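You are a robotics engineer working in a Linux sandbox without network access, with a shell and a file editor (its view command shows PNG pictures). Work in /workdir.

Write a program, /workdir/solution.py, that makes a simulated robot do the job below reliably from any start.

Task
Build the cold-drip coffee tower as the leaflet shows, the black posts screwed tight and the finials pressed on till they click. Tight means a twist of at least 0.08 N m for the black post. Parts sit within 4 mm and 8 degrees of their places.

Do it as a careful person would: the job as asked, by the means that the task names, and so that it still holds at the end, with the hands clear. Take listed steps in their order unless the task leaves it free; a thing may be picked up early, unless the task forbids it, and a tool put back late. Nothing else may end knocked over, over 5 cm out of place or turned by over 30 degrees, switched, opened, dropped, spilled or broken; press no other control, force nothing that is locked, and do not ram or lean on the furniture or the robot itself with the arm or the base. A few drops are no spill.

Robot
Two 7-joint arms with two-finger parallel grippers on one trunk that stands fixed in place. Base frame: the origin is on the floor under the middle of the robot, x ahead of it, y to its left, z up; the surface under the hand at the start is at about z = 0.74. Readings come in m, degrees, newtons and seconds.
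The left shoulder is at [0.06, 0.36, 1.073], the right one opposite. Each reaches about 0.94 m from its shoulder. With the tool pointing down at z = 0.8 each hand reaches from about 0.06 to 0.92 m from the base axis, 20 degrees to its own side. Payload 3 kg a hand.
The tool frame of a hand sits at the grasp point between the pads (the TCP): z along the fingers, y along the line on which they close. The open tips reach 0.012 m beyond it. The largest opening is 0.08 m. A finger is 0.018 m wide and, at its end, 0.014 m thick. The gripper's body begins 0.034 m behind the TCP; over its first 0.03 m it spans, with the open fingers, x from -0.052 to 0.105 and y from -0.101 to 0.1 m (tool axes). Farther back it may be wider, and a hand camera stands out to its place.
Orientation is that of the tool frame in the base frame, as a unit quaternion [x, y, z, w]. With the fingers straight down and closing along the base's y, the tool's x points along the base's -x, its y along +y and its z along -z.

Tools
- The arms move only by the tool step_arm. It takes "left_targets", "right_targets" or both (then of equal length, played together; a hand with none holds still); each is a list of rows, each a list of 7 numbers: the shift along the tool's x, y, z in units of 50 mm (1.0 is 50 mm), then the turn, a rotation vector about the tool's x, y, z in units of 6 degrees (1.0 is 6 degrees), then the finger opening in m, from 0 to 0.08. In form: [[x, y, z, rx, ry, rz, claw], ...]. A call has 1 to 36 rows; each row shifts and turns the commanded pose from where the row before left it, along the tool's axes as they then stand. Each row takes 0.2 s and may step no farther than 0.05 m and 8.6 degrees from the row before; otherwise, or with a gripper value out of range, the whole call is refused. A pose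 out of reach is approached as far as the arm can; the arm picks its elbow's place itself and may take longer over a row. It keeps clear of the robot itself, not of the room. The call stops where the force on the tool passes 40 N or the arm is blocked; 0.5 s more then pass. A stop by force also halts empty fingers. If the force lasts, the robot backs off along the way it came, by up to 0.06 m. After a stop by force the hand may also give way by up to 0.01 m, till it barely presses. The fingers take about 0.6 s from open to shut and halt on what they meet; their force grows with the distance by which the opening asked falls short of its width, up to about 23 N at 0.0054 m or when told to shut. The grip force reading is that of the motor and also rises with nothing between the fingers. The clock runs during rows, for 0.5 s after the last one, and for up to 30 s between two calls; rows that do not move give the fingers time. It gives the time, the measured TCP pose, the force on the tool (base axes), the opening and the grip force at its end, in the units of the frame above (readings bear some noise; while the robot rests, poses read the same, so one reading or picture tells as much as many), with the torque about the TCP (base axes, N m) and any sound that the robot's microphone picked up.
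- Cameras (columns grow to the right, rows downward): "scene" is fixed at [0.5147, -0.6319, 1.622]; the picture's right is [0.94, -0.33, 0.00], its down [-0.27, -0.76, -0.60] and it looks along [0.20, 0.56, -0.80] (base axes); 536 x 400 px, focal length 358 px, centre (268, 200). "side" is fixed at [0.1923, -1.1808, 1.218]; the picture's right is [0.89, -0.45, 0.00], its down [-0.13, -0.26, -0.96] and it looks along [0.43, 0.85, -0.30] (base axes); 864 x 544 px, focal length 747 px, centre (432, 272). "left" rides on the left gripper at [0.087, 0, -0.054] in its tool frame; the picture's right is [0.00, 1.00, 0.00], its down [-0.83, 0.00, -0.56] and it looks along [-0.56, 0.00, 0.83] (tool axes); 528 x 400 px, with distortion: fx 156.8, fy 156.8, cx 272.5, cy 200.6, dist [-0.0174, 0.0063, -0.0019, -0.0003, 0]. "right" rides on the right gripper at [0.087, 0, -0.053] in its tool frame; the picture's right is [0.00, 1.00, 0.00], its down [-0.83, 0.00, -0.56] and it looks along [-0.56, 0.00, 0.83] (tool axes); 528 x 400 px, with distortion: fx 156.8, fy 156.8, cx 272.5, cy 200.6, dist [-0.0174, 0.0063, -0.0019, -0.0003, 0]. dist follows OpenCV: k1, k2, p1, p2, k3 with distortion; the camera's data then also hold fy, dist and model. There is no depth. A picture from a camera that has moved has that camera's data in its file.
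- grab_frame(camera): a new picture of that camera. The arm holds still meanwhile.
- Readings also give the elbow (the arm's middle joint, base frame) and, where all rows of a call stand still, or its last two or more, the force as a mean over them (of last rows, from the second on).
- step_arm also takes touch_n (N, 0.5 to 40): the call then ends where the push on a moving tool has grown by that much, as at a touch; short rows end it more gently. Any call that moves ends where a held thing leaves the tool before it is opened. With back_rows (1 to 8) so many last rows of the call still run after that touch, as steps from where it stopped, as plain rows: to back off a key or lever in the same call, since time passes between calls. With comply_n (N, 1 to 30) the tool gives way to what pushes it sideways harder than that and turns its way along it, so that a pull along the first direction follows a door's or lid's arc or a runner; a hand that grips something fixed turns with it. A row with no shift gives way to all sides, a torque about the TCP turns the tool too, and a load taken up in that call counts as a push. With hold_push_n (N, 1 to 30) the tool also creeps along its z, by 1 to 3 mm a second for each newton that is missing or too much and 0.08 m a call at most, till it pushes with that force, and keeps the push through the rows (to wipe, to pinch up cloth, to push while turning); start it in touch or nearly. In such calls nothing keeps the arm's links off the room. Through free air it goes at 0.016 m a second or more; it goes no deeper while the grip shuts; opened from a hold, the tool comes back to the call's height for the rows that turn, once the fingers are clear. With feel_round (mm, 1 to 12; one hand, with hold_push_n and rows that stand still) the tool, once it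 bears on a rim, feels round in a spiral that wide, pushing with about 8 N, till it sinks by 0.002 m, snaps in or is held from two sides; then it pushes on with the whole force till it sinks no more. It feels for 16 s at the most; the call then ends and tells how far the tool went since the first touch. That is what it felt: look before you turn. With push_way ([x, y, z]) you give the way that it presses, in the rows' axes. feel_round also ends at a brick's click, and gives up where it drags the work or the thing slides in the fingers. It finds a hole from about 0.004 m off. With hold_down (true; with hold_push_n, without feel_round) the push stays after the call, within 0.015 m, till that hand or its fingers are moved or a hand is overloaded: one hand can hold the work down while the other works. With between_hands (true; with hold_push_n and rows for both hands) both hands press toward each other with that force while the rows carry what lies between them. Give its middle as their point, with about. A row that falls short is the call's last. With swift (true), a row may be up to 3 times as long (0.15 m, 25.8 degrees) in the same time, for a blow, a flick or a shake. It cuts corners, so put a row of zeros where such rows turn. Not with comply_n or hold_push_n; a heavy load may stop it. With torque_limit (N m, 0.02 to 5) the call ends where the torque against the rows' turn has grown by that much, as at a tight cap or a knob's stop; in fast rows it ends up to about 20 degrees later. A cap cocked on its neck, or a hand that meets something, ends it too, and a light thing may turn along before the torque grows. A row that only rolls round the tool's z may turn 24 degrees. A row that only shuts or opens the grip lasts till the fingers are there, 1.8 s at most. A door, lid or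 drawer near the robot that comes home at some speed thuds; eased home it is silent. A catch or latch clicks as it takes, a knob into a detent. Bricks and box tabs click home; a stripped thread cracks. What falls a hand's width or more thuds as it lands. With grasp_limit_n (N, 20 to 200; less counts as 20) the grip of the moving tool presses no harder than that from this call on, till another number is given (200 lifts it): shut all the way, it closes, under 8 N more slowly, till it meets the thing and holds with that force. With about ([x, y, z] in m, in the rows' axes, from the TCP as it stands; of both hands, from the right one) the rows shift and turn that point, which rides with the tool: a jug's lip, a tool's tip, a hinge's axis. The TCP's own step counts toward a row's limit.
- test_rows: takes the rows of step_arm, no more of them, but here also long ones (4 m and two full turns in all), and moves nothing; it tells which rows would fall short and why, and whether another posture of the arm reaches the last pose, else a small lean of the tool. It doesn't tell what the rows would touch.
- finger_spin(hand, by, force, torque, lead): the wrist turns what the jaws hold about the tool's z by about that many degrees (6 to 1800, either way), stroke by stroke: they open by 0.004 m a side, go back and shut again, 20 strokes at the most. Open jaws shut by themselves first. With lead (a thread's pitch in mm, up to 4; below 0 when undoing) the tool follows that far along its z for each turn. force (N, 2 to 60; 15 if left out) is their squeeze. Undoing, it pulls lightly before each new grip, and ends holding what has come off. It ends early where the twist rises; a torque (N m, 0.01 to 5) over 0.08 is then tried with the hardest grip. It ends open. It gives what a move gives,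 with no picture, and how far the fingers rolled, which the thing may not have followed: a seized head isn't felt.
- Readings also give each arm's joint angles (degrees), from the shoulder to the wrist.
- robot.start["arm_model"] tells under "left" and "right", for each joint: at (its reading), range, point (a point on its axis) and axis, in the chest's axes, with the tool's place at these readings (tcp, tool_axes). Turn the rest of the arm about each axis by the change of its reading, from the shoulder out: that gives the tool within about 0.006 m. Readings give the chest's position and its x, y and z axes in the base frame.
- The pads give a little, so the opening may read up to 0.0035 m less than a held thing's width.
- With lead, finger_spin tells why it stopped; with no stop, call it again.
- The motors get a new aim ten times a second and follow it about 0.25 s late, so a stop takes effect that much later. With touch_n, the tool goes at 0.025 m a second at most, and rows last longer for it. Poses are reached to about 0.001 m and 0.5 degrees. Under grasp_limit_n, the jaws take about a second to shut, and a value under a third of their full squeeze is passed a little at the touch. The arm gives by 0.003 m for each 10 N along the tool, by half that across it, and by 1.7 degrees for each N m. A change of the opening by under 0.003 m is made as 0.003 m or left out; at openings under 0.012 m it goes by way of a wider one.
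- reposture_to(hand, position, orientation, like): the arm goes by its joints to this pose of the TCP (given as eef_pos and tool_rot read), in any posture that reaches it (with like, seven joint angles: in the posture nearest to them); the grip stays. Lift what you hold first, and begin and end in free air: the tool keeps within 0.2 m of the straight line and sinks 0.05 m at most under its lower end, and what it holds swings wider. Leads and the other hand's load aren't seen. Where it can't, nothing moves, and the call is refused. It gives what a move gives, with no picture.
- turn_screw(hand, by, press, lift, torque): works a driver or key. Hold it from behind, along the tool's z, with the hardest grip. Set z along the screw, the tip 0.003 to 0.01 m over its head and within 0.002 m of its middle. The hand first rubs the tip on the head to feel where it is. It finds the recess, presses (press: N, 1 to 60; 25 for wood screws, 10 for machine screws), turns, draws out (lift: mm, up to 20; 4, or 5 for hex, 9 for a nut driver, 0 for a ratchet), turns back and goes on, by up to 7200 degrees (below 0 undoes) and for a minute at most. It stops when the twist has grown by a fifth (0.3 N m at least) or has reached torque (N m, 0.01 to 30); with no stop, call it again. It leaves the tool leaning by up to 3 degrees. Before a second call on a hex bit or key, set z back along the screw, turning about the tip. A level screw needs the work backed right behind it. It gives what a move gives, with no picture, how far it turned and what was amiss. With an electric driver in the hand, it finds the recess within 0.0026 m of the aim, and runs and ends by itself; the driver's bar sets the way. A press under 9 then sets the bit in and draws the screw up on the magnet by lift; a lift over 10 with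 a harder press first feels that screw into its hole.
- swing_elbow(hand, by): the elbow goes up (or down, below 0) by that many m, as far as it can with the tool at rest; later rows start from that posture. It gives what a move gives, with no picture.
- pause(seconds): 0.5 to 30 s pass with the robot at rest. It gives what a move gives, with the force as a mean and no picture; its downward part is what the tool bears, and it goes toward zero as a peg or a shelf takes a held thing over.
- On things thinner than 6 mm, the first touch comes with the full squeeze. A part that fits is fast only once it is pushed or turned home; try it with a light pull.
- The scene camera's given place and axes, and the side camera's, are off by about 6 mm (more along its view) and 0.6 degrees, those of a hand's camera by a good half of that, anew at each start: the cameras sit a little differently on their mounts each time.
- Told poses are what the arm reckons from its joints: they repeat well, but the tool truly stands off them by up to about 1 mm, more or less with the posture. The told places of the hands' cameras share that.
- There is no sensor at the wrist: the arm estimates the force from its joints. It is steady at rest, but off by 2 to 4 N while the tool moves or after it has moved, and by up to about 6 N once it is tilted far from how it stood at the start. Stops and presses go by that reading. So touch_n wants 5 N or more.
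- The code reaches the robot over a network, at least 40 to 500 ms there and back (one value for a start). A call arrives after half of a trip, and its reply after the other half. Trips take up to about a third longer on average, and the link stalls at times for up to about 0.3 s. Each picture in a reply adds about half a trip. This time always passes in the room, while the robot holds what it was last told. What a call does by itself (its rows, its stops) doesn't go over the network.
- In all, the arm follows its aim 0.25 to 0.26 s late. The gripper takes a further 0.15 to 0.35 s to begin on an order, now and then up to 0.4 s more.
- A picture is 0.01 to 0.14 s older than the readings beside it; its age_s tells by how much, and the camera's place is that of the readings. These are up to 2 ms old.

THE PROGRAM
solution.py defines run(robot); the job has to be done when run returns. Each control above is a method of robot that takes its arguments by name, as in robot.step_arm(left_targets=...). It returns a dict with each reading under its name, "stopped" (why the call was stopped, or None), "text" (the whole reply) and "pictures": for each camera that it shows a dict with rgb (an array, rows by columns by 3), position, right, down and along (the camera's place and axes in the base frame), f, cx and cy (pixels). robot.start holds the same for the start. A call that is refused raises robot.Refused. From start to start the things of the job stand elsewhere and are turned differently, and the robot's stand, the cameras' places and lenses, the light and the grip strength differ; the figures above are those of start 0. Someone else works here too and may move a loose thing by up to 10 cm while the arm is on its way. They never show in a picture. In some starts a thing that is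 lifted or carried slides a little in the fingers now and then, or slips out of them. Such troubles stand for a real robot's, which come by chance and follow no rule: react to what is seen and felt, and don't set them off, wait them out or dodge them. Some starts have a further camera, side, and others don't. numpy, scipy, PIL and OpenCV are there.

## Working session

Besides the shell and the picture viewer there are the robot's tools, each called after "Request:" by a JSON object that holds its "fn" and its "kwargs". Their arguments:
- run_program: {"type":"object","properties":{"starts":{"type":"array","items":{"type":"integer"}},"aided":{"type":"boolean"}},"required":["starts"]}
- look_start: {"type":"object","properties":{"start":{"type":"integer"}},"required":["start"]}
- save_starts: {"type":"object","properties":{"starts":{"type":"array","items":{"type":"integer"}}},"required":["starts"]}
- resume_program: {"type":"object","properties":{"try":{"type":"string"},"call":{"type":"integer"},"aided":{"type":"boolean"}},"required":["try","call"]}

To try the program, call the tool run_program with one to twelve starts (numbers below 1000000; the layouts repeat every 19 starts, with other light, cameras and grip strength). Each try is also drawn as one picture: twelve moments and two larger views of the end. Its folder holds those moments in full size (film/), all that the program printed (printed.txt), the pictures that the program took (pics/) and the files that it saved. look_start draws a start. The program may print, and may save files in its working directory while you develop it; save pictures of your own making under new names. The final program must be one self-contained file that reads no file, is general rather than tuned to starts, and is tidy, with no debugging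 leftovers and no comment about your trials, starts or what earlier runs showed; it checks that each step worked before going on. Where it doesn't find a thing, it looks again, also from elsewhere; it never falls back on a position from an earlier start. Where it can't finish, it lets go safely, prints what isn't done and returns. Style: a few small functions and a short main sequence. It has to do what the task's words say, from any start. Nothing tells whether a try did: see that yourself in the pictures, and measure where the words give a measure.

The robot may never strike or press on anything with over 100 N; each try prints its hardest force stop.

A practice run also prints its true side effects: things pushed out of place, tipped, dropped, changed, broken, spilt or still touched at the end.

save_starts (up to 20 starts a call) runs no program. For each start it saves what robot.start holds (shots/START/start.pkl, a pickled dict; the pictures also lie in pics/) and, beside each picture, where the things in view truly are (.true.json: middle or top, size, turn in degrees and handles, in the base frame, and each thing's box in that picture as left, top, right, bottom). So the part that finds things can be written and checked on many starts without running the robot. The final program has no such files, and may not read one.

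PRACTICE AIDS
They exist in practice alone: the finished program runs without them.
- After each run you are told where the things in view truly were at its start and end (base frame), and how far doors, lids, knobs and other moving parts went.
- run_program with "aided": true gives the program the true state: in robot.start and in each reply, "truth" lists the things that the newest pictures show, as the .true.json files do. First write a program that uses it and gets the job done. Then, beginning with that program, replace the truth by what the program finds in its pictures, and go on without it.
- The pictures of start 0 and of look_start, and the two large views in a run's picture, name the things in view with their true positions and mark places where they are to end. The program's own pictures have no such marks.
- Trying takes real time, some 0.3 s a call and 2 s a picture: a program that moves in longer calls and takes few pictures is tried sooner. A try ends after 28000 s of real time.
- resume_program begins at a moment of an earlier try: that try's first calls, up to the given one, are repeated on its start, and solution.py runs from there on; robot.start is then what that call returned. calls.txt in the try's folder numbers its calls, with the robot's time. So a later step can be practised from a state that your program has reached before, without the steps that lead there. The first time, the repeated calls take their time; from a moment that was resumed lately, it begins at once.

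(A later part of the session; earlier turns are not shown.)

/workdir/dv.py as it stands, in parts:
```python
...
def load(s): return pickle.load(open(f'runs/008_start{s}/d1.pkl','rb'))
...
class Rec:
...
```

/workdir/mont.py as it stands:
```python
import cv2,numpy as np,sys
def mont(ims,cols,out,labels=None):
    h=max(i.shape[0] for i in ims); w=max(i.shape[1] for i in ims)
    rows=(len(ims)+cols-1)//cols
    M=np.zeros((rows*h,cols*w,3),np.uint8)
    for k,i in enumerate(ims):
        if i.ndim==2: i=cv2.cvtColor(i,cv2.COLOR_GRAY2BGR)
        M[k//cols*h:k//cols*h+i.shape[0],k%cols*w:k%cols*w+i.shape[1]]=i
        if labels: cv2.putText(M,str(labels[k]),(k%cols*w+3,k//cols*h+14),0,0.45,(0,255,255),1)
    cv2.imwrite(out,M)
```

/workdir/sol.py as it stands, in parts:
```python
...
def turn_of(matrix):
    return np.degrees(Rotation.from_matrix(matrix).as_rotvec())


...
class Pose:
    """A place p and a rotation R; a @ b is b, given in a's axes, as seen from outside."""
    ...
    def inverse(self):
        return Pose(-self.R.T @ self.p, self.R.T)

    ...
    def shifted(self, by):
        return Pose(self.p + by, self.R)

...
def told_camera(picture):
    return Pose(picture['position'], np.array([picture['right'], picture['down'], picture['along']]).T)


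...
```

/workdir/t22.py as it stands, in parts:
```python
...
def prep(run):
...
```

```bash
cd /workdir && cat dv.py sm.py t22.py t25.py
```

```text
from sol import *
from mont import mont
import pickle,time
np.set_printoptions(precision=2,suppress=True,linewidth=170)
STARTS=(19,20,21,22,23,24,25,29,30,32)
NAME={'tower base':'base','three-armed shelf':'shelf','brass finial':'finial','ceramic filter':'filter','sprinkler plate':'sprinkler','flask lid':'lid','drip needle':'needle','small carafe':'carafe','grounds cup':'cup','water flask':'flask','black post':'black post','brass post':'brass post'}
def load(s): return pickle.load(open(f'runs/008_start{s}/d1.pkl','rb'))
def tpose(t):
    p=np.array([*t['centre'][:2],t['foot_top_z'][0]]); k=NAME[t['name']]
    if k=='shelf': p-=0.016*heading(t['yaw']+90)
    return upright(p,t['yaw']+90)
def view(c,fix=None):
    return View(c,fix or Pose([0,0,0]),Pose(*c['tool']),c['open'])
def overlay(v,items,half=None,z=5,gain=1.0,cam=None,size=400):
    cam=cam or v.camera
    uvs=[]
    for shape,pose in items:
        o=shape.outline(pose.inverse().apply(cam.p)); uvs.append(v.project(pose.apply(o.points),cam))
    uv=np.vstack(uvs); c=(uv.min(0)+uv.max(0))/2; half=half or np.ptp(uv,axis=0).max()/2+8
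    z=size/2/half
    M=np.array([[z,0,size/2-z*c[0]],[0,z,size/2-z*c[1]]])
    im=cv2.warpAffine(np.clip(np.clip(v.rgb[...,::-1],0,9)**0.8*200*gain,0,255).astype(np.uint8),M,(size,size),flags=cv2.INTER_CUBIC)
    for (u,w),s in zip(uv,v.sees(uv)): cv2.circle(im,(int(round((u*z+M[0,2])*8)),int(round((w*z+M[1,2])*8))),8,(0,255,0) if s else (0,0,255),-1,cv2.LINE_AA,3)
    return im
CAMPLAY=np.array([3*MM,3*MM,4*MM,.5,.5,.5])
def calib(p,T,side):
    vs=[view(c) for k,c in p.items() if k[:2]=='c'+side]
    t=[t for t in T if t['name']=='tower base'][0] if side=='R' else sorted([t for t in T if t['name']=='three-armed shelf'],key=lambda t:t['centre'][0])[0]
    f=fit(SHAPES[NAME[t['name']]],tpose(t),vs,[5*MM,5*MM,.3*MM,0,0,3],(8,6,4,3,2,2,2),CAMPLAY)
    return f,tpose(t),vs,SHAPES[NAME[t['name']]]
class Rec:
    def __init__(s,run):
        import glob
        s.R=pickle.load(open(glob.glob(f'runs/{run}*/rec.pkl')[-1],'rb')); s.pics=s.R['pics']
        s.fits=[(f[0],f[1],f[2],Pose(*f[3]),Pose(*f[4]),f[5]) for f in s.R['fits'] if len(f)==6]
    def pic(s,n): return dict(s.pics[n],rgb=cv2.imdecode(s.pics[n]['rgb'],1))
    def view(s,n,mount=None):
        c=s.pic(n); return View(c,mount or Pose(*c['mount']),Pose(*c['tool']),c['open'])
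    def show(s,n,tag=None,which=4,**kw):
        f=[f for f in s.fits if f[0]==n and tag in(None,f[1])][0]
        im=overlay(s.view(n),[(shape_of(f[2],f[which]),f[which])],**kw)
        cv2.putText(im,'%d %s %.2f'%(n,f[1],f[5]),(4,16),0,.55,(255,255,0),2); return im
def sheet(ims,name,cols=5):
    ims=list(ims); ims+=[ims[0]*0]*(-len(ims)%cols)
    cv2.imwrite(f'pics/{name}.png',np.vstack([np.hstack(ims[i:i+cols]) for i in range(0,len(ims),cols)]))
import sys,re,glob,numpy as np
def nums(s): return np.array([float(x) for x in re.findall(r'-?\d+\.?\d*(?:e[-+]?\d+)?',s)])
for d in sorted(glob.glob(f'runs/{sys.argv[1]}*')):
    L=open(d+'/log.txt').read().split('\n'); out=[]; n=0
    for l in L:
        m=re.search(r'err \[(.*?)\]',l); e=nums(m.group(1)) if m else None
        if l.startswith('      ') and '[' in l:
            n+=1
            if e is not None and np.hypot(*e[:2])>3: out.append('SURVEY %s %s'%(l.split('[')[0].strip(),e[:2]))
        m=re.match(r'#(\d+) \d+s (take|held|tower|after|placed) (.*?) pic (\d+) sup (\S+) moved \[(.*?)\] \[(.*?)\]',l)
        if m:
            mv=nums(m.group(6)); rot=nums(m.group(7))
            if float(m.group(5))<0.55 or (e is not None and np.linalg.norm(e)>2.9) or (m.group(2)=='held' and (np.linalg.norm(mv)>3 or np.abs(rot).max()>2)):
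                out.append('%s %s p%s s%s mv%s%s e%s'%(m.group(2),m.group(3),m.group(4),m.group(5),mv,rot if np.abs(rot).max()>1.5 else '',e))
        m=re.match(r'#(\d+) \d+s down (.*?) f .* height (\S+)',l)
        if m and abs(float(m.group(3))-{'black post':4,'finial':1}.get(m.group(2),0))>1.9: out.append('down %s %s'%(m.group(2),m.group(3)))
        if l and not l.startswith((' ','#','=','wall','Trace','During')): out.append('!! '+l[:90])
    print(d[5:],n,'|',' | '.join(out).replace('  ',' ').replace('[ ','['))
from dv import *
import sys
def prep(run):
  R=Rec(run); R.b={}; R.M={}
  for f in [f for f in R.fits if f[1]=='calib'][:2]:
    side=R.pics[f[0]]['side']
    P=[c for c in R.pics[:f[0]+1] if c['side']==side]; T=[Pose(*c['tool']) for c in P]; C=[told_camera(c) for c in P]
    s=np.linalg.lstsq(np.vstack([np.c_[t.R,np.eye(3)[:,:2]] for t in T]),np.hstack([c.p-t.p for c,t in zip(C,T)]),rcond=None)[0]
    R.b[side]=np.r_[s[3:],0]
  def v(n):
    w=R.view(n); w.camera=w.camera.shifted(-R.b[R.pics[n]['side']]); return w
  R.v=v; return R
if __name__=='__main__':
  ims=[]
  for s in(57,59,61,64,66,67,68):
    R=prep(f'013_start{s}')
    for n in [f[0] for f in R.fits if f[1]=='gripped' and f[2] in('finial',)][:1]+[f[0] for f in R.fits if f[1]=='take' and f[2] in('finial',)][:1]:
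        v=R.v(n); op=R.pics[n]['open']; c=v.project(v.tool.apply([0,op/2+.004,0.004])); z=9; M=np.array([[z,0,200-z*c[0]],[0,z,200-z*c[1]]])
        im=cv2.warpAffine((255*(R.pic(n)['rgb'][...,::-1]/255)**.6).astype(np.uint8),M,(400,400),flags=cv2.INTER_CUBIC)
        for x in(-.009,.009):
            for y in(0,.014):
                for zz in(.012,0):
                    u=v.project(v.tool.apply([x,op/2+y,zz]))*z+M[:,2]; cv2.circle(im,tuple(u.astype(int).tolist()),2,(0,255,0) if zz else (0,0,255),-1)
        cv2.putText(im,str(s),(4,20),0,.7,(255,255,0),2); ims.append(im)
  sheet(ims,'a',4)
from t22 import *
import sol
SHAPES['finial']=Turned([(9.7,0),(9.7,15.5),(6.5,20),(1,21)]); SHAPES['lid']=Turned([(21,0),(21,5),(28,5),(28,15),(27,16)],rings=[(4.5,15)]); SHAPES['sprinkler']=Turned([(24,0),(24,5),(28.6,5),(28.6,15)],rings=[(23.8,15)])
Rs=[prep(f'013_start{s}') for s in(57,59,61,64,66,67,68)]
def mk(R,n,M):
    v=R.view(n,Pose([0,0,0])); v.camera=v.camera.shifted(-R.b['right'])@M; return v
for prof in eval(sys.argv[1]):
    base=Group([(Turned(prof),Pose([0,0,0]))]+STUDS.members); out=[]; sup=[]
    for R in Rs:
        f=[f for f in R.fits if f[1]=='calib'][0]
        r=fit(base,f[4],[mk(R,n,Pose([0,0,0])) for n in range(f[0]-4,f[0]+1)],[0.005,0.005,0.0003,0,0,3],(8,6,4,3,2,2,2),camera_play=[0.003,0.003,0.004,0.5,0.5,0.5]); sup.append(r.support)
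        for a,b in zip(R.fits,R.fits[1:]):
          if a[1]=='take' and b[1]=='gripped' and standing(a[4]) and R.pics[a[0]]['side']=='right':
            k=a[2]; va,vb=mk(R,a[0],r.camera),mk(R,b[0],r.camera); p=a[4].shifted(-R.b['right']); c=[tpose(t) for t in R.pics[a[0]]['truth'] if NAME[t['name']]==k and gap(tpose(t).p,p.p)<.01]
            fa=fit(SHAPES[k],p,[va],[.003,.003,0,0,0,0]); fb=fit(SHAPES[k],fa.pose,[vb],[.003,.003,0,0,0,0])
            out.append((k,[(vb.tool.R.T@(fa.pose.p-c[0].p))[0]*1e3 if c else np.nan,(vb.tool.R.T@(fb.pose.p-fa.pose.p))[0]*1e3]))
    print(prof,'sup %.3f'%np.mean(sup))
    for k in('finial','lid','sprinkler','filter','cup','carafe','flask','needle'):
        x=np.array([r for q,r in out if q==k]); print('     %-10s'%k,np.nanmean(x,0),np.nanstd(x,0),flush=True)
```

```bash
cd /workdir && for s in 57 64 67 68; do echo "=== $s"; awk '/plan finial/{f=1} f' runs/013_start$s/log.txt | grep -v '^   #' | cut -c1-190 | head -42; done
```

```text
=== 57
===== #249 751s plan finial cost 0.00 right take [ 783.  -219.2  756. ] yaw 10 pitch 0 put [671.9  78.9 987. ] yaw 36 pitch 0
#252 760s take finial pic 71 sup 0.90 moved [2.4 1.1 0. ] [0. 0. 0.] err [2.4 2.9 0. ] tilt 0
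#256 765s gripped finial pic 72 sup 0.64 moved [2.7 2.5 0. ] [0. 0. 0.] err [5.1 3.4 0. ] tilt 0
#259 773s held finial pic 73 sup 0.48 moved [ 0.3 -0.3 -0.1] [-0. -0.  0.] err [ 2.8  5.6 -0.4] tilt 0
#259 773s tower base pic 73 sup 0.64 moved [0.1 4.6 0. ] [ 0.   0.  -0.4] err [0.6 2.2 0. ] tilt 0 yaw -1.0
#261 776s down finial f [ 0.9 -0.5 -0.8] open 18.4 height 8.8
#263 779s held finial pic 74 sup 0.81 moved [ 0.1 -0.3 -0.4] [-0.  0. -0.] miderr [ 4.1  5.  -0.7] lean 0 true 18
#263 779s tower base pic 74 sup 0.67 moved [0.  0.1 0. ] [0.  0.  0.1] err [0.6 2.3 0. ] tilt 0 yaw -0.9
#265 783s down finial f [0.5 0.3 2.1] open 18.4 height 2.7
#269 787s tower base pic 75 sup 0.67 moved [-0.1 -0.5  0. ] [0.  0.  0.1] err [0.5 1.8 0. ] tilt 0 yaw -0.7
#269 787s check finial pic 75 sup 0.68 moved [ 1.7  2.5 -0.1] [0. 0. 0.] miderr [ 3.9  5.7 -3.6] lean 0 true 17
#272 795s pressed snap f [ 0.5 -1.4 17. ] open 0.0 height -1.5
===== #273 796s plan finial cost 0.66 right take [ 702.3 -481.5  756. ] yaw 20 pitch 0 put [665.  -27.4 987. ] yaw 26 pitch 0
#275 802s take finial pic 76 sup 0.91 moved [-0.6  2.9  0. ] [0. 0. 0.] 
#279 807s gripped finial pic 77 sup 0.56 moved [0.4 1.  0. ] [0. 0. 0.] 
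#283 818s held finial pic 78 sup 0.72 moved [-0.1  0.   1.2] [-0.  0. -0.] 
#283 818s tower base pic 78 sup 0.71 moved [1.7 1.1 0. ] [0.  0.  0.3] err [2.2 2.9 0. ] tilt 0 yaw -0.4
#285 822s down finial f [0.7 0.8 0.4] open 18.4 height 2.0
#289 826s tower base pic 79 sup 0.74 moved [0.1 0.3 0. ] [0. 0. 0.] err [2.3 3.2 0. ] tilt 0 yaw -0.4
#289 826s check finial pic 79 sup 0.88 moved [0.5 0.2 0.1] [ 0.  0. -0.] 
#292 835s pressed snap f [-0.3 -0.9 19.4] open 0.0 height -1.2
===== #293 836s plan finial cost 0.95 right take [ 628.7 -320.4  756. ] yaw 0 pitch 7 put [766.2  23.5 987. ] yaw 157 pitch 7
#295 839s take finial pic 80 sup 0.08 moved [  9.9 -11.7   0. ] [0. 0. 0.] 
Trying again: the finial is not where it was.
#301 850s guess finial pic 83 sup 0.92 moved [0. 0. 0.] [0. 0. 0.] 
#305 858s found finial pic 85 sup 0.86 moved [0.4 0.3 0.4] [ 0.7 -0.3 -0. ] 
===== #305 858s plan finial cost 0.95 right take [ 629.1 -386.2  756.8] yaw 0 pitch 7 put [766.2  23.5 987. ] yaw 157 pitch 7
#307 860s take finial pic 86 sup 0.85 moved [ 0.2 -0.1  0. ] [ 0. -0.  0.] 
#311 865s gripped finial pic 87 sup 0.52 moved [1.7 3.1 0. ] [ 0.  0. -0.] 
#315 876s held finial pic 88 sup 0.41 moved [-0.1 -0.2  0.6] [ 0. -0.  0.] 
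#315 876s tower base pic 88 sup 0.70 moved [-2.3 -0.2  0. ] [ 0.   0.  -0.2] err [-0.  3.  0.] tilt 0 yaw -0.6
#317 879s down finial f [ 1.2 -1.1  0.7] open 18.6 height 10.6
#319 882s held finial pic 89 sup 0.43 moved [-0.2 -0.5 -0.9] [0. 0. 0.] 
#319 882s tower base pic 89 sup 0.73 moved [ 0.2 -0.1  0. ] [ 0.   0.  -0.1] err [0.2 2.9 0. ] tilt 0 yaw -0.7
#321 885s down finial f [ 0.8  0.3 -0.4] open 18.6 height 9.6
#323 887s held finial pic 90 sup 0.51 moved [-0.1  0.  -2.7] [-0. -0.  0.] 
#323 887s tower base pic 90 sup 0.74 moved [-0.  -0.1  0. ] [0. 0. 0.] err [0.1 2.8 0. ] tilt 0 yaw -0.7
#325 892s down finial f [ 0.6 -1.4  1.1] open 18.6 height 6.9
#327 895s held finial pic 91 sup 0.39 moved [ 0. -0. -6.] [0. 0. 0.] 
#327 895s tower base pic 91 sup 0.71 moved [-0.   0.2  0. ] [0. 0. 0.] err [0.1 2.9 0. ] tilt 0 yaw -0.6
#329 899s down finial f [ 1.1 -0.2  0.3] open 18.6 height 0.9
#333 903s tower base pic 92 sup 0.74 moved [0.5 0.2 0. ] [ 0.   0.  -0.1] err [0.6 3.2 0. ] tilt 0 yaw -0.7
=== 64
===== #272 821s plan finial cost 0.00 right take [ 553.3 -108.   756. ] yaw 30 pitch 0 put [735.9 -28.9 987. ] yaw 22 pitch 0
#275 831s take finial pic 79 sup 0.83 moved [2.  0.9 0. ] [0. 0. 0.] 
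#279 837s gripped finial pic 80 sup 0.51 moved [ 2.9 -1.5  0. ] [0. 0. 0.] 
#282 844s held finial pic 81 sup 0.41 moved [-0.   0.  -0.1] [ 0.  0. -0.] 
#282 844s tower base pic 81 sup 0.49 moved [-1.2 -2.2 -0. ] [0.  0.  0.2] err [-0.2 -1.4 -0. ] tilt 0 yaw 0.2
#284 848s down finial f [-0.3  2.   0. ] open 18.9 height 8.5
#286 850s held finial pic 82 sup 0.51 moved [ 0. -0. -0.] [0. 0. 0.] 
#286 850s tower base pic 82 sup 0.44 moved [0.2 0.  0. ] [0.  0.  0.4] err [-0.  -1.4 -0. ] tilt 0 yaw 0.6
#288 854s down finial f [0.3 0.3 0.5] open 18.9 height 7.7
#290 856s held finial pic 83 sup 0.40 moved [-0.1  0.3 -5.8] [0. 0. 0.] 
#290 856s tower base pic 83 sup 0.48 moved [-0.1 -0.3  0. ] [0.  0.  0.2] err [-0.1 -1.7 -0. ] tilt 0 yaw 0.8
#292 860s down finial f [ 0.6  0.9 -0.8] open 18.7 height 1.4
#296 864s tower base pic 84 sup 0.44 moved [0.3 0.2 0. ] [ 0.   0.  -0.1] err [ 0.1 -1.5 -0. ] tilt 0 yaw 0.7
#296 864s check finial pic 84 sup 0.42 moved [-6.9  3.2 -0.1] [ 0.  0. -0.] 
#300 872s tower base pic 86 sup 0.63 moved [-1.1  0.7  0. ] [ 0.   0.  -0.1] err [-1.  -0.8 -0. ] tilt 0 yaw 0.6
#300 872s check finial pic 86 sup 0.36 moved [-7.6 -0.8 -0.9] [0. 0. 0.] 
Trying again: the finial is not in its place.
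#310 889s guess finial pic 91 sup 0.36 moved [0. 0. 0.] [0. 0. 0.] 
#314 900s found finial pic 93 sup 0.40 moved [  9.5  11.2 -10.4] [ 74.4  66.7 -73.2] lean 91
#314 900s guess finial pic 93 sup 0.34 moved [0. 0. 0.] [0. 0. 0.] 
===== #320 910s plan finial cost 0.29 right take [720.5 -28.6 987.5] yaw -7 pitch 0 put [734.  -29.9 987. ] yaw 23 pitch 0
#322 917s take finial pic 97 sup 0.56 moved [-0.8 -2.1  0. ] [0. 0. 0.] 
#326 922s gripped finial pic 98 sup 0.67 moved [ 2.  -1.3  0. ] [0. 0. 0.] 
#329 926s held finial pic 99 sup 0.83 moved [-0.1  0.1 -0.5] [0. 0. 0.] 
#329 926s tower base pic 99 sup 0.43 moved [ 1.7 -0.3  0. ] [ 0.   0.  -0.4] err [ 0.8 -1.1 -0. ] tilt 0 yaw 0.2
#331 930s down finial f [ 0.7 -0.1  0.8] open 18.9 height 9.3
#333 932s held finial pic 100 sup 0.76 moved [-0.1  0.1  0.3] [0. 0. 0.] 
#333 932s tower base pic 100 sup 0.48 moved [-0.3 -0.2  0. ] [0.  0.  0.1] err [ 0.5 -1.3 -0. ] tilt 0 yaw 0.3
#335 935s down finial f [0.  0.2 2.2] open 18.9 height 9.5
#337 937s held finial pic 101 sup 0.81 moved [-0.1  0.3 -0. ] [ 0. -0. -0.] 
#337 937s tower base pic 101 sup 0.45 moved [0.3 0.7 0. ] [ 0.  0. -0.] err [ 0.8 -0.6 -0. ] tilt 0 yaw 0.3
#339 941s down finial f [0.5 0.5 1.5] open 18.9 height 9.4
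#341 943s held finial pic 102 sup 0.80 moved [ 0.1 -0.1  0.1] [-0. -0. -0.] 
#341 943s tower base pic 102 sup 0.45 moved [-1.1 -0.9  0. ] [0.  0.  0.5] err [-0.2 -1.5 -0. ] tilt 0 yaw 0.8
#343 946s down finial f [ 0.2  0.2 -2.1] open 18.9 height 10.2
#345 948s held finial pic 103 sup 0.79 moved [-0.   0.1 -0.2] [ 0. -0.  0.] 
#345 948s tower base pic 103 sup 0.45 moved [1.3 0.3 0. ] [ 0.   0.  -0.4] err [ 1.1 -1.3 -0. ] tilt 0 yaw 0.4
#347 952s down finial f [-1.5  0.3  0.6] open 18.9 height 9.5
#349 954s held finial pic 104 sup 0.76 moved [-0.   0.2 -0. ] [ 0. -0.  0.] 
#349 954s tower base pic 104 sup 0.48 moved [-1.3  0.1 -0. ] [0.  0.  0.4] err [-0.2 -1.2 -0. ] tilt 0 yaw 0.9
#351 957s down finial f [-1.3 -0.1  1. ] open 18.9 height 9.3
#353 959s held finial pic 105 sup 0.72 moved [-0.   0.   0.5] [ 0.  0. -0.] 
=== 67
===== #272 825s plan finial cost 0.87 right take [ 537.7 -321.9  756. ] yaw 0 pitch 7 put [755.1  19.5 987. ] yaw -73 pitch 7
#275 834s take finial pic 75 sup 0.86 moved [1.1 0.9 0. ] [0. 0. 0.] 
#279 840s gripped finial pic 76 sup 0.56 moved [ 2.6 -0.1  0. ] [0. 0. 0.] 
#282 850s held finial pic 77 sup 0.41 moved [ 0.1  0.  -3. ] [ 0.  0. -0.] 
#282 850s tower base pic 77 sup 0.59 moved [ 2.6 -0.5  0. ] [0.  0.  0.6] err [ 2.2 -1.6 -0. ] tilt 0 yaw 0.4
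#284 854s down finial f [-0.2 -1.4  1.3] open 18.8 height 6.4
#286 856s held finial pic 78 sup 0.42 moved [0.1 0.  0.4] [0. 0. 0.] 
#286 856s tower base pic 78 sup 0.61 moved [ 0.2 -0.4 -0. ] [ 0.   0.  -0.1] err [ 2.4 -1.9 -0. ] tilt 0 yaw 0.2
#288 860s down finial f [ 0.2  0.9 -0.9] open 18.8 height 6.6
#290 862s held finial pic 79 sup 0.41 moved [ 0.  0. -0.] [ 0.  0. -0.] 
#290 862s tower base pic 79 sup 0.61 moved [0.2 0.1 0. ] [ 0.   0.  -0.2] err [ 2.5 -1.8 -0. ] tilt 0 yaw 0.0
#292 866s down finial f [-0.6 -0.6  0.9] open 18.8 height 6.8
#294 868s held finial pic 80 sup 0.41 moved [-0.  -0.   0.3] [-0.  0. -0.] 
#294 868s tower base pic 80 sup 0.60 moved [-0.5 -0.1  0. ] [0.  0.  0.3] err [ 2. -2. -0.] tilt 0 yaw 0.4
#296 873s down finial f [-0.2 -0.6  4.3] open 18.8 height -1.3
#300 877s tower base pic 81 sup 0.65 moved [0.2 0.2 0. ] [0. 0. 0.] err [ 2.2 -1.8 -0. ] tilt 0 yaw 0.4
#300 877s check finial pic 81 sup 0.80 moved [ 1.2 -1.1  0.1] [ 0.  0. -0.] 
#303 886s pressed  f [ 0.3 -1.1 16. ] open 0.0 height -0.3
#307 894s pressed  f [-0.5 -1.7 14.1] open 0.0 height -0.5
#311 901s pressed  f [ 0.4 -2.5 15.2] open 0.0 height -0.4
Stopped: the finial does not click. Not done: finial, finial, finial, flask, lid, needle
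wall 2285 sim 909 calls 314
=== 68
===== #308 903s plan finial cost 0.00 right take [ 609.6 -353.7  756. ] yaw 0 pitch 0 put [716.2 -61.6 987. ] yaw 28 pitch 0
#311 913s take finial pic 88 sup 0.74 moved [ 3.2 -0.2  0. ] [0. 0. 0.] 
#315 918s gripped finial pic 89 sup 0.69 moved [ 0.5 -0.7  0. ] [0. 0. 0.] 
#319 928s held finial pic 90 sup 0.38 moved [-0.2  0.4  1.2] [ 0. -0.  0.] 
#319 928s tower base pic 90 sup 0.48 moved [-2.7  1.4  0. ] [ 0.   0.  -0.2] err [-0.9  1.1 -0. ] tilt 0 yaw -0.4
#321 932s down finial f [-0.7 -1.2  0.8] open 19.0 height 2.1
#325 936s tower base pic 91 sup 0.51 moved [-0.1 -0.2  0. ] [ 0.   0.  -0.1] err [-1.  1. -0.] tilt 0 yaw -0.5
#325 936s check finial pic 91 sup 0.72 moved [-0.3 -0.2  3. ] [0. 0. 0.] 
#328 944s pressed snap f [-0.2 -2.5 16.9] open 0.0 height -1.1
===== #329 945s plan finial cost 0.00 right take [ 694.2 -332.9  756. ] yaw 0 pitch 0 put [611.1 -18.2 987. ] yaw 27 pitch 0
#331 948s take finial pic 92 sup 0.88 moved [-1.3 -1.   0. ] [ 0.  0. -0.] err [0.8 1.  0. ] tilt 0
#335 954s gripped finial pic 93 sup 0.57 moved [ 0.3 -1.5  0. ] [ 0.  0. -0.] err [ 1.1 -1.5  0. ] tilt 0
#338 963s held finial pic 94 sup 0.29 moved [-0.   0.   0.9] [0. 0. 0.] err [ 1.1 -0.9  1.5] tilt 0
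#338 963s tower base pic 94 sup 0.57 moved [ 0.5 -0.9  0. ] [ 0.   0.  -0.4] err [-0.5  0.1 -0. ] tilt 0 yaw -1.0
#340 968s down finial f [-0.1 -1.2  0.9] open 18.7 height 0.8
#344 972s tower base pic 95 sup 0.58 moved [-0.3  0.   0. ] [0.  0.  0.6] err [-0.8  0.1 -0. ] tilt 0 yaw -0.4
#344 972s check finial pic 95 sup 0.73 moved [2.2 1.6 0.1] [ 0.  0. -0.] err [ 1.3  2.4 -0.9] tilt 0
#347 980s pressed snap f [-0.5 -1.9 18.1] open 0.0 height -1.2
===== #348 980s plan finial cost 0.18 right take [ 721.2 -429.7  756. ] yaw 20 pitch 0 put [ 625.8 -129.1  987. ] yaw 18 pitch 0
#350 985s take finial pic 96 sup 0.93 moved [1.7 1.3 0. ] [0. 0. 0.] 
#354 990s gripped finial pic 97 sup 0.63 moved [2.9 2.4 0. ] [0. 0. 0.] 
#357 998s held finial pic 98 sup 0.48 moved [ 0.  -0.1 -0.2] [ 0. -0. -0.] 
#357 998s tower base pic 98 sup 0.61 moved [1.  0.7 0. ] [0.  0.  0.1] err [ 0.2  0.8 -0. ] tilt 0 yaw -0.2
#359 1002s down finial f [ 0.  -0.7  0. ] open 19.0 height 9.1
#361 1004s held finial pic 99 sup 0.46 moved [-0.   0.2 -0.3] [0. 0. 0.] 
#361 1004s tower base pic 99 sup 0.62 moved [-0.3  0.5  0. ] [ 0.   0.  -0.1] err [-0.2  1.2 -0. ] tilt 0 yaw -0.3
#363 1008s down finial f [-0.3 -1.8 -0.3] open 19.0 height 9.0
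#365 1010s held finial pic 100 sup 0.48 moved [ -0.2   0.6 -10.8] [ 0.  0. -0.] 
#365 1010s tower base pic 100 sup 0.60 moved [ 0.4 -0.1  0. ] [0.  0.  0.3] err [ 0.2  1.1 -0. ] tilt 0 yaw -0.1
#367 1014s down finial f [-0.7 -0.9  4.3] open 19.0 height -2.1
#371 1019s tower base pic 101 sup 0.62 moved [-0.1 -0.1  0. ] [ 0.   0.  -0.1] err [ 0.1  1.  -0. ] tilt 0 yaw -0.2
#371 1019s check finial pic 101 sup 0.31 moved [-2.5 -2.5 -0.1] [ 0.  0. -0.] 
#375 1026s tower base pic 103 sup 0.65 moved [-0.8  0.4  0. ] [ 0.   0.  -0.8] err [-0.7  1.3 -0. ] tilt 0 yaw -1.0
#375 1026s check finial pic 103 sup 0.34 moved [-0.5 -3.6 -0.2] [ 0.  0. -0.] 
Trying again: the finial is not in its place.
#385 1043s guess finial pic 108 sup 0.46 moved [0. 0. 0.] [0. 0. 0.] 
#389 1054s found finial pic 110 sup 0.47 moved [-13.8   2.8  22.6] [ 31.5  85.9 -31.4] lean 90
===== #389 1054s plan finial cost inf None
===== #389 1054s aside finial cost 100.53 right take [ 600.3 -125.   769.1] yaw -40 pitch 49 put [ 679.2 -265.9  756.6] yaw 60 pitch 17
Stopped: there is no way to move the finial. Not done: finial, flask, lid, needle
wall 2577 sim 1062 calls 390
```

```bash
cd /workdir && OMP_NUM_THREADS=1 timeout 500 python t25.py "[[(83.7,0),(83.7,17),(80.7,20)],[(83.5,0),(83.5,17),(80.5,20)]]"
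```

```text
[(83.7, 0), (83.7, 17), (80.7, 20)] sup 0.836
     finial     [-0.36 -0.2 ] [0.59 0.47]
     lid        [-0.55 -0.41] [0.54 0.27]
     sprinkler  [ 0.05 -0.48] [0.91 0.53]
     filter     [ 0.27 -0.02] [0.51 0.24]
     cup        [0.63 0.13] [0.56 0.38]
     carafe     [0.01 0.06] [0.5  0.33]
     flask      [ 0.5  -0.06] [0.35 0.26]
     needle     [0.85 0.89] [0.19 1.14]
[(83.5, 0), (83.5, 17), (80.5, 20)] sup 0.834
     finial     [-0.25  0.01] [0.57 0.46]
     lid        [-0.52 -0.23] [0.7  0.36]
     sprinkler  [ 0.2  -0.46] [0.89 0.81]
     filter     [0.41 0.1 ] [0.5 0.3]
     cup        [0.76 0.39] [0.57 0.47]
     carafe     [-0.07  0.15] [0.47 0.34]
     flask      [0.29 0.09] [0.35 0.14]
     needle     [0.84 1.13] [0.22 1.27]
```

```bash
cd /workdir && awk '/#296 873s/{f=1} f' runs/013_start67/log.txt | cut -c1-260 | head -30; grep -h "pressed" runs/0*/log.txt | awk '{print $3,$4,$(NF)}' | sort | uniq -c | sort -k1nr | head -30; ls runs/013_start67 runs/013_start67/film; tail -25 runs/013_start67/calls.txt | cut -c1-220
```

```text
#296 873s down finial f [-0.2 -0.6  4.3] open 18.8 height -1.3
#300 877s tower base pic 81 sup 0.65 moved [0.2 0.2 0. ] [0. 0. 0.] err [ 2.2 -1.8 -0. ] tilt 0 yaw 0.4
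#300 877s check finial pic 81 sup 0.80 moved [ 1.2 -1.1  0.1] [ 0.  0. -0.] 
#303 886s pressed  f [ 0.3 -1.1 16. ] open 0.0 height -0.3
#307 894s pressed  f [-0.5 -1.7 14.1] open 0.0 height -0.5
#311 901s pressed  f [ 0.4 -2.5 15.2] open 0.0 height -0.4
Stopped: the finial does not click. Not done: finial, finial, finial, flask, lid, needle
wall 2285 sim 909 calls 314
      5 pressed snap -1.2
      3 pressed f -0.4
      3 pressed snap -1.0
      3 pressed snap -1.4
      2 pressed f -0.0
      2 pressed snap -0.7
      1 pressed f -0.3
      1 pressed f -0.5
      1 pressed f 0.2
      1 pressed finial -0.8]
      1 pressed finial -2.4]
      1 pressed finial -3.3]
      1 pressed snap -0.2
      1 pressed snap -0.8
      1 pressed snap -1.1
      1 pressed snap -1.5
      1 pressed snap -1.7
      1 pressed snap -2.0
runs/013_start67:
calls.txt
film
film.png
log.txt
pics
printed.txt
rec.pkl
solution.py

runs/013_start67/film:
00_0s.png
01_28s.png
02_53s.png
03_90s.png
04_116s.png
05_147s.png
06_174s.png
07_363s.png
08_496s.png
09_637s.png
10_749s.png
11_909s.png
290 862.5 s grab_frame
291 863.8 s step_arm
292 866.1 s step_arm
293 868.5 s step_arm
294 868.7 s grab_frame
295 870.0 s step_arm
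296 872.6 s step_arm
297 874.4 s step_arm
298 875.5 s step_arm
299 877.3 s step_arm
300 877.6 s grab_frame
301 879.9 s step_arm
302 881.4 s step_arm
303 886.0 s step_arm
304 887.0 s step_arm
305 888.0 s step_arm
306 889.1 s step_arm
307 893.7 s step_arm
308 894.7 s step_arm
309 895.7 s step_arm
310 896.6 s step_arm
311 901.2 s step_arm
312 903.6 s step_arm
313 904.8 s step_arm
314 909.0 s step_arm
```

```bash
cd /workdir && cat > t26.py <<'E'
from dv import *
import sys
R=Rec(sys.argv[1]); a,b=int(sys.argv[2]),int(sys.argv[3]); side=3 if len(sys.argv)>4 and sys.argv[4]=='l' else 4
for r in R.R['arms']:
    if a<=r[0]<=b:
        x=r[side]; print(r[0],'%.1f'%r[1],r[2],x[:3]*1e3,'F',x[17:20],'T',x[20:23],'op %.1f'%(x[23]*1e3))
E
python t26.py 013_start67 294 314; echo; python t26.py 013_start57 264 273;  grep -n "pressed" runs/013*/log.txt | cut -c1-140; grep -h -B3 -A1 "pressed" runs/013_start57/log.txt | cut -c1-200 | head -20
```

```text
295 870.0 step_arm [ 757.3   19.5 1003.8] F [ 0.4 -1.  -1.1] T [ 0.15 -0.04 -0.13] op 18.8
296 872.6 step_arm [757.4  19.4 988.1] F [-0.2 -0.6  4.3] T [0.01 0.02 0.06] op 18.8
297 874.4 step_arm [757.3  19.5 988.3] F [ 0.3  0.3 -0.8] T [-0.01 -0.08  0.1 ] op 30.7
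298 875.5 step_arm [ 752.4   15.8 1022.5] F [-0.4  0.2  0.1] T [ 0.03 -0.03 -0.1 ] op 30.7
299 877.3 step_arm [ 752.4   16.  1022. ] F [-0.2  0.4 -0.2] T [ 0.08 -0.02 -0.03] op 79.5
301 879.9 step_arm [ 752.6   16.1 1022. ] F [-0.2  0.3 -0.3] T [ 0.08 -0.02 -0.03] op 0.0
302 881.4 step_arm [ 758.    17.8 1010.9] F [-0.2  0.8 -0.6] T [-0.17 -0.05 -0.1 ] op 0.0
303 886.0 step_arm [ 757.9   18.  1004.6] F [ 0.3 -1.1 16. ] T [-0.05 -0.02 -0.06] op 0.0
304 887.0 step_arm [ 758.3   17.7 1004.9] F [-0.4 -0.9  8.2] T [-0.06 -0.16  0.02] op 0.0
305 888.0 step_arm [ 757.7   18.9 1005.7] F [ 0.  -0.3  1.4] T [-0.02 -0.06  0.01] op 0.0
306 889.1 step_arm [ 758.2   17.8 1010.1] F [-0.9  0.5 -2. ] T [-0.05 -0.01 -0.07] op 0.0
307 893.7 step_arm [ 758.2   17.7 1004.4] F [-0.5 -1.7 14.1] T [ 0.15 -0.08  0.05] op 0.0
308 894.7 step_arm [ 757.7   18.3 1005.4] F [ 0.1 -0.1  6. ] T [-0.08 -0.07  0.01] op 0.0
309 895.7 step_arm [ 757.9   18.1 1005.6] F [-0.3  0.1  0.3] T [ 0.01 -0.02 -0.11] op 0.0
310 896.6 step_arm [ 758.8   18.  1010.4] F [-0.2 -0.5 -1.2] T [ 0.12 -0.08 -0.11] op 0.0
311 901.2 step_arm [ 759.    18.1 1004.5] F [ 0.4 -2.5 15.2] T [ 0.02  0.02 -0.03] op 0.0
312 903.6 step_arm [ 758.6   17.8 1006. ] F [-0.4 -0.7  0.3] T [ 0.09 -0.24 -0.16] op 11.9
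313 904.8 step_arm [ 750.6   14.4 1028.4] F [0.  0.2 0. ] T [ 0.03 -0.1  -0.09] op 11.9
314 909.0 step_arm [ 678.7 -419.3 1200.6] F [ 0.1  1.1 -0.7] T [-0.18  0.   -0.21] op 80.0

264 780.3 step_arm [ 670.1   81.2 1001.2] F [ 0.6 -0.8 -0.3] T [-0.02 -0.14 -0.06] op 18.4
265 782.8 step_arm [670.8  81.2 990.5] F [0.5 0.3 2.1] T [-0.29 -0.2  -0.07] op 18.4
266 784.1 step_arm [670.7  81.2 990.4] F [0.7 0.2 1. ] T [-0.27 -0.22 -0.07] op 30.4
267 785.2 step_arm [ 670.    81.8 1028.9] F [ 0.3 -0.6 -0.2] T [-0.11 -0.27 -0.07] op 30.4
268 786.7 step_arm [ 670.1   81.3 1029.9] F [ 0.7 -1.   0.3] T [-0.02 -0.18 -0.18] op 79.8
270 789.3 step_arm [ 670.1   81.3 1029.9] F [ 0.5 -1.1  0.3] T [-0.02 -0.2  -0.17] op 0.0
271 790.4 step_arm [ 672.3   83.3 1010.3] F [ 1.4 -0.4  1.3] T [-0.14 -0.11  0.02] op 0.0
272 794.9 step_arm [ 672.4   83.5 1003.5] F [ 0.5 -1.4 17. ] T [-0.03  0.03  0.14] op 0.0
273 795.8 step_arm [ 672.4   83.1 1022. ] F [ 0.2 -0.6  0.2] T [-0.03 -0.11 -0.08] op 0.0
runs/013_start57/log.txt:154:#272 795s pressed snap f [ 0.5 -1.4 17. ] open 0.0 height -1.5
runs/013_start57/log.txt:165:#292 835s pressed snap f [-0.3 -0.9 19.4] open 0.0 height -1.2
runs/013_start59/log.txt:169:#295 889s pressed snap f [-1.  -0.2 15.7] open 0.0 height -1.0
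runs/013_start59/log.txt:180:#314 926s pressed snap f [-2.6 -0.5 19.2] open 0.0 height -1.0
runs/013_start59/log.txt:190:#333 965s pressed  f [ 0.4  0.7 18.8] open 0.0 height 0.2
runs/013_start59/log.txt:202:#362 1013s pressed snap f [ 0.5  0.1 18.3] open 0.0 height -1.2
runs/013_start61/log.txt:156:#291 911s pressed snap f [-1.1  0.3 18.5] open 0.0 height -0.8
runs/013_start61/log.txt:167:#310 948s pressed snap f [-0.7 -0.5 20.8] open 0.0 height -0.7
runs/013_start61/log.txt:184:#345 1025s pressed snap f [-1.3 -1.4 20.3] open 0.0 height -0.7
runs/013_start64/log.txt:220:#423 1118s pressed snap f [ 0.6  1.  15.5] open 0.0 height -1.2
runs/013_start66/log.txt:150:#268 885s pressed snap f [-0.8 -1.1 23.3] open 0.0 height -1.2
runs/013_start66/log.txt:161:#287 927s pressed snap f [-0.5  0.3 25. ] open 0.0 height -1.4
runs/013_start66/log.txt:172:#307 969s pressed snap f [-0.9 -1.3 20.6] open 0.0 height -1.4
runs/013_start67/log.txt:170:#303 886s pressed  f [ 0.3 -1.1 16. ] open 0.0 height -0.3
runs/013_start67/log.txt:171:#307 894s pressed  f [-0.5 -1.7 14.1] open 0.0 height -0.5
runs/013_start67/log.txt:172:#311 901s pressed  f [ 0.4 -2.5 15.2] open 0.0 height -0.4
runs/013_start68/log.txt:173:#328 944s pressed snap f [-0.2 -2.5 16.9] open 0.0 height -1.1
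runs/013_start68/log.txt:184:#347 980s pressed snap f [-0.5 -1.9 18.1] open 0.0 height -1.2
#269 787s tower base pic 75 sup 0.67 moved [-0.1 -0.5  0. ] [0.  0.  0.1] err [0.5 1.8 0. ] tilt 0 yaw -0.7
#269 787s check finial pic 75 sup 0.68 moved [ 1.7  2.5 -0.1] [0. 0. 0.] miderr [ 3.9  5.7 -3.6] lean 0 true 17
   #272 795s step_arm  {'heard': 'snap'}
#272 795s pressed snap f [ 0.5 -1.4 17. ] open 0.0 height -1.5
===== #273 796s plan finial cost 0.66 right take [ 702.3 -481.5  756. ] yaw 20 pitch 0 put [665.  -27.4 987. ] yaw 26 pitch 0
--
#289 826s tower base pic 79 sup 0.74 moved [0.1 0.3 0. ] [0. 0. 0.] err [2.3 3.2 0. ] tilt 0 yaw -0.4
#289 826s check finial pic 79 sup 0.88 moved [0.5 0.2 0.1] [ 0.  0. -0.] 
   #292 835s step_arm  {'heard': 'snap'}
#292 835s pressed snap f [-0.3 -0.9 19.4] open 0.0 height -1.2
===== #293 836s plan finial cost 0.95 right take [ 628.7 -320.4  756. ] yaw 0 pitch 7 put [766.2  23.5 987. ] yaw 157 pitch 7
```

```bash
cd /workdir && cat > t27.py <<'E'
from t22 import *
for s in(57,59,61,64,66):
  R=prep(f'013_start{s}')
  for side in('left','right'):
    P=[c for c in R.pics if c['side']==side]; M=[Pose(*c['tool']).inverse()@told_camera(c).shifted(-R.b[side]) for c in P]
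    p=np.array([m.p for m in M])*1e3; r=np.array([turn_of(M[0].R.T@m.R) for m in M])
    print(s,side,R.b[side]*1e3,p.mean(0),p.std(0),np.abs(p-p.mean(0)).max(0),r.std(0),np.abs(r-r.mean(0)).max(0),np.mean([c['age_s'] for c in P]))
E
python t27.py; python - <<'E'
import pickle
d=pickle.load(open('/workdir/shots/0/start.pkl','rb')) if __import__('os').path.exists('/workdir/shots/0/start.pkl') else None
print(d and {k:v for k,v in d.items() if k not in('pictures','text','arm_model')})
E
```

```text
57 left [ 0.48 -0.75  0.  ] [ 86.51  -0.04 -52.6 ] [0.24 0.26 0.31] [0.91 1.06 1.22] [0.07 0.09 0.08] [0.15 0.25 0.43] 0.03474576271186441
57 right [1.22 1.77 0.  ] [ 86.68  -0.03 -53.95] [0.19 0.27 0.25] [0.51 1.11 0.76] [0.08 0.08 0.06] [0.17 0.21 0.16] 0.03893877551020408
59 left [-0.32 -0.82  0.  ] [ 86.62  -0.07 -52.64] [0.25 0.23 0.28] [1.3  0.59 1.14] [0.08 0.04 0.07] [0.16 0.09 0.14] 0.03351219512195122
59 right [1.93 0.13 0.  ] [ 86.7    0.01 -53.95] [0.2  0.22 0.25] [0.67 0.84 0.62] [0.08 0.06 0.07] [0.19 0.15 0.17] 0.03182089552238806
61 left [ 0.66 -0.63  0.  ] [ 86.62  -0.01 -52.76] [0.22 0.21 0.25] [0.78 0.63 0.95] [0.1  0.06 0.08] [0.45 0.16 0.16] 0.036156862745098044
61 right [0.87 1.44 0.  ] [ 86.68   0.09 -53.95] [0.17 0.19 0.24] [0.35 0.5  0.98] [0.06 0.04 0.05] [0.17 0.11 0.13] 0.0378
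64 left [-0.09  0.65  0.  ] [ 86.65   0.04 -52.92] [0.17 0.21 0.21] [0.44 0.46 0.63] [0.06 0.07 0.07] [0.13 0.2  0.15] 0.03401785714285714
64 right [-1.06 -0.95  0.  ] [ 86.57   0.09 -53.85] [0.2  0.21 0.24] [0.54 0.45 0.92] [0.06 0.06 0.08] [0.19 0.25 0.34] 0.03491764705882353
66 left [1.01 0.47 0.  ] [ 86.62  -0.06 -52.67] [0.25 0.28 0.24] [0.92 0.66 0.67] [0.07 0.05 0.07] [0.16 0.12 0.16] 0.032902439024390245
66 right [-1.57  1.29  0.  ] [ 86.54   0.1  -54.01] [0.2  0.25 0.23] [0.45 0.59 0.64] [0.05 0.06 0.06] [0.1  0.16 0.13] 0.037636363636363634
{'stopped': None, 'clock': 0.0, 'left_eef_pos': [0.6389, 0.2155, 1.102], 'left_tool_rot': [0.0, 1.0, 0.0, 0.0], 'left_force': [0.0, 0.0, 0.0], 'left_ft_torque': [0.0, 0.0, 0.0], 'left_opening': 0.0801, 'left_grip_force': 0.0, 'left_joint angles': [10.2, 7.3, 4.1, 104.7, -0.6, 68.0, 14.4], 'left_elbow': [0.179, 0.333, 1.376], 'right_eef_pos': [0.5089, -0.299, 1.025], 'right_tool_rot': [-0.003, 1.0, -0.001, -0.001], 'right_force': [0.0, 0.0, 0.0], 'right_ft_torque': [0.0, 0.0, 0.0], 'right_opening': 0.0801, 'right_grip_force': 0.1, 'right_joint angles': [2.9, -13.0, 4.8, 140.2, 1.2, 52.8, 6.5], 'right_elbow': [0.0691, -0.353, 1.3991], 'chest position': [-0.0, -0.0001, 1.0729], 'chest axes': [[1.0, 0.0004, 0.0], [-0.0004, 1.0, 0.0], [0.0, 0.0, 1.0]]}
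```

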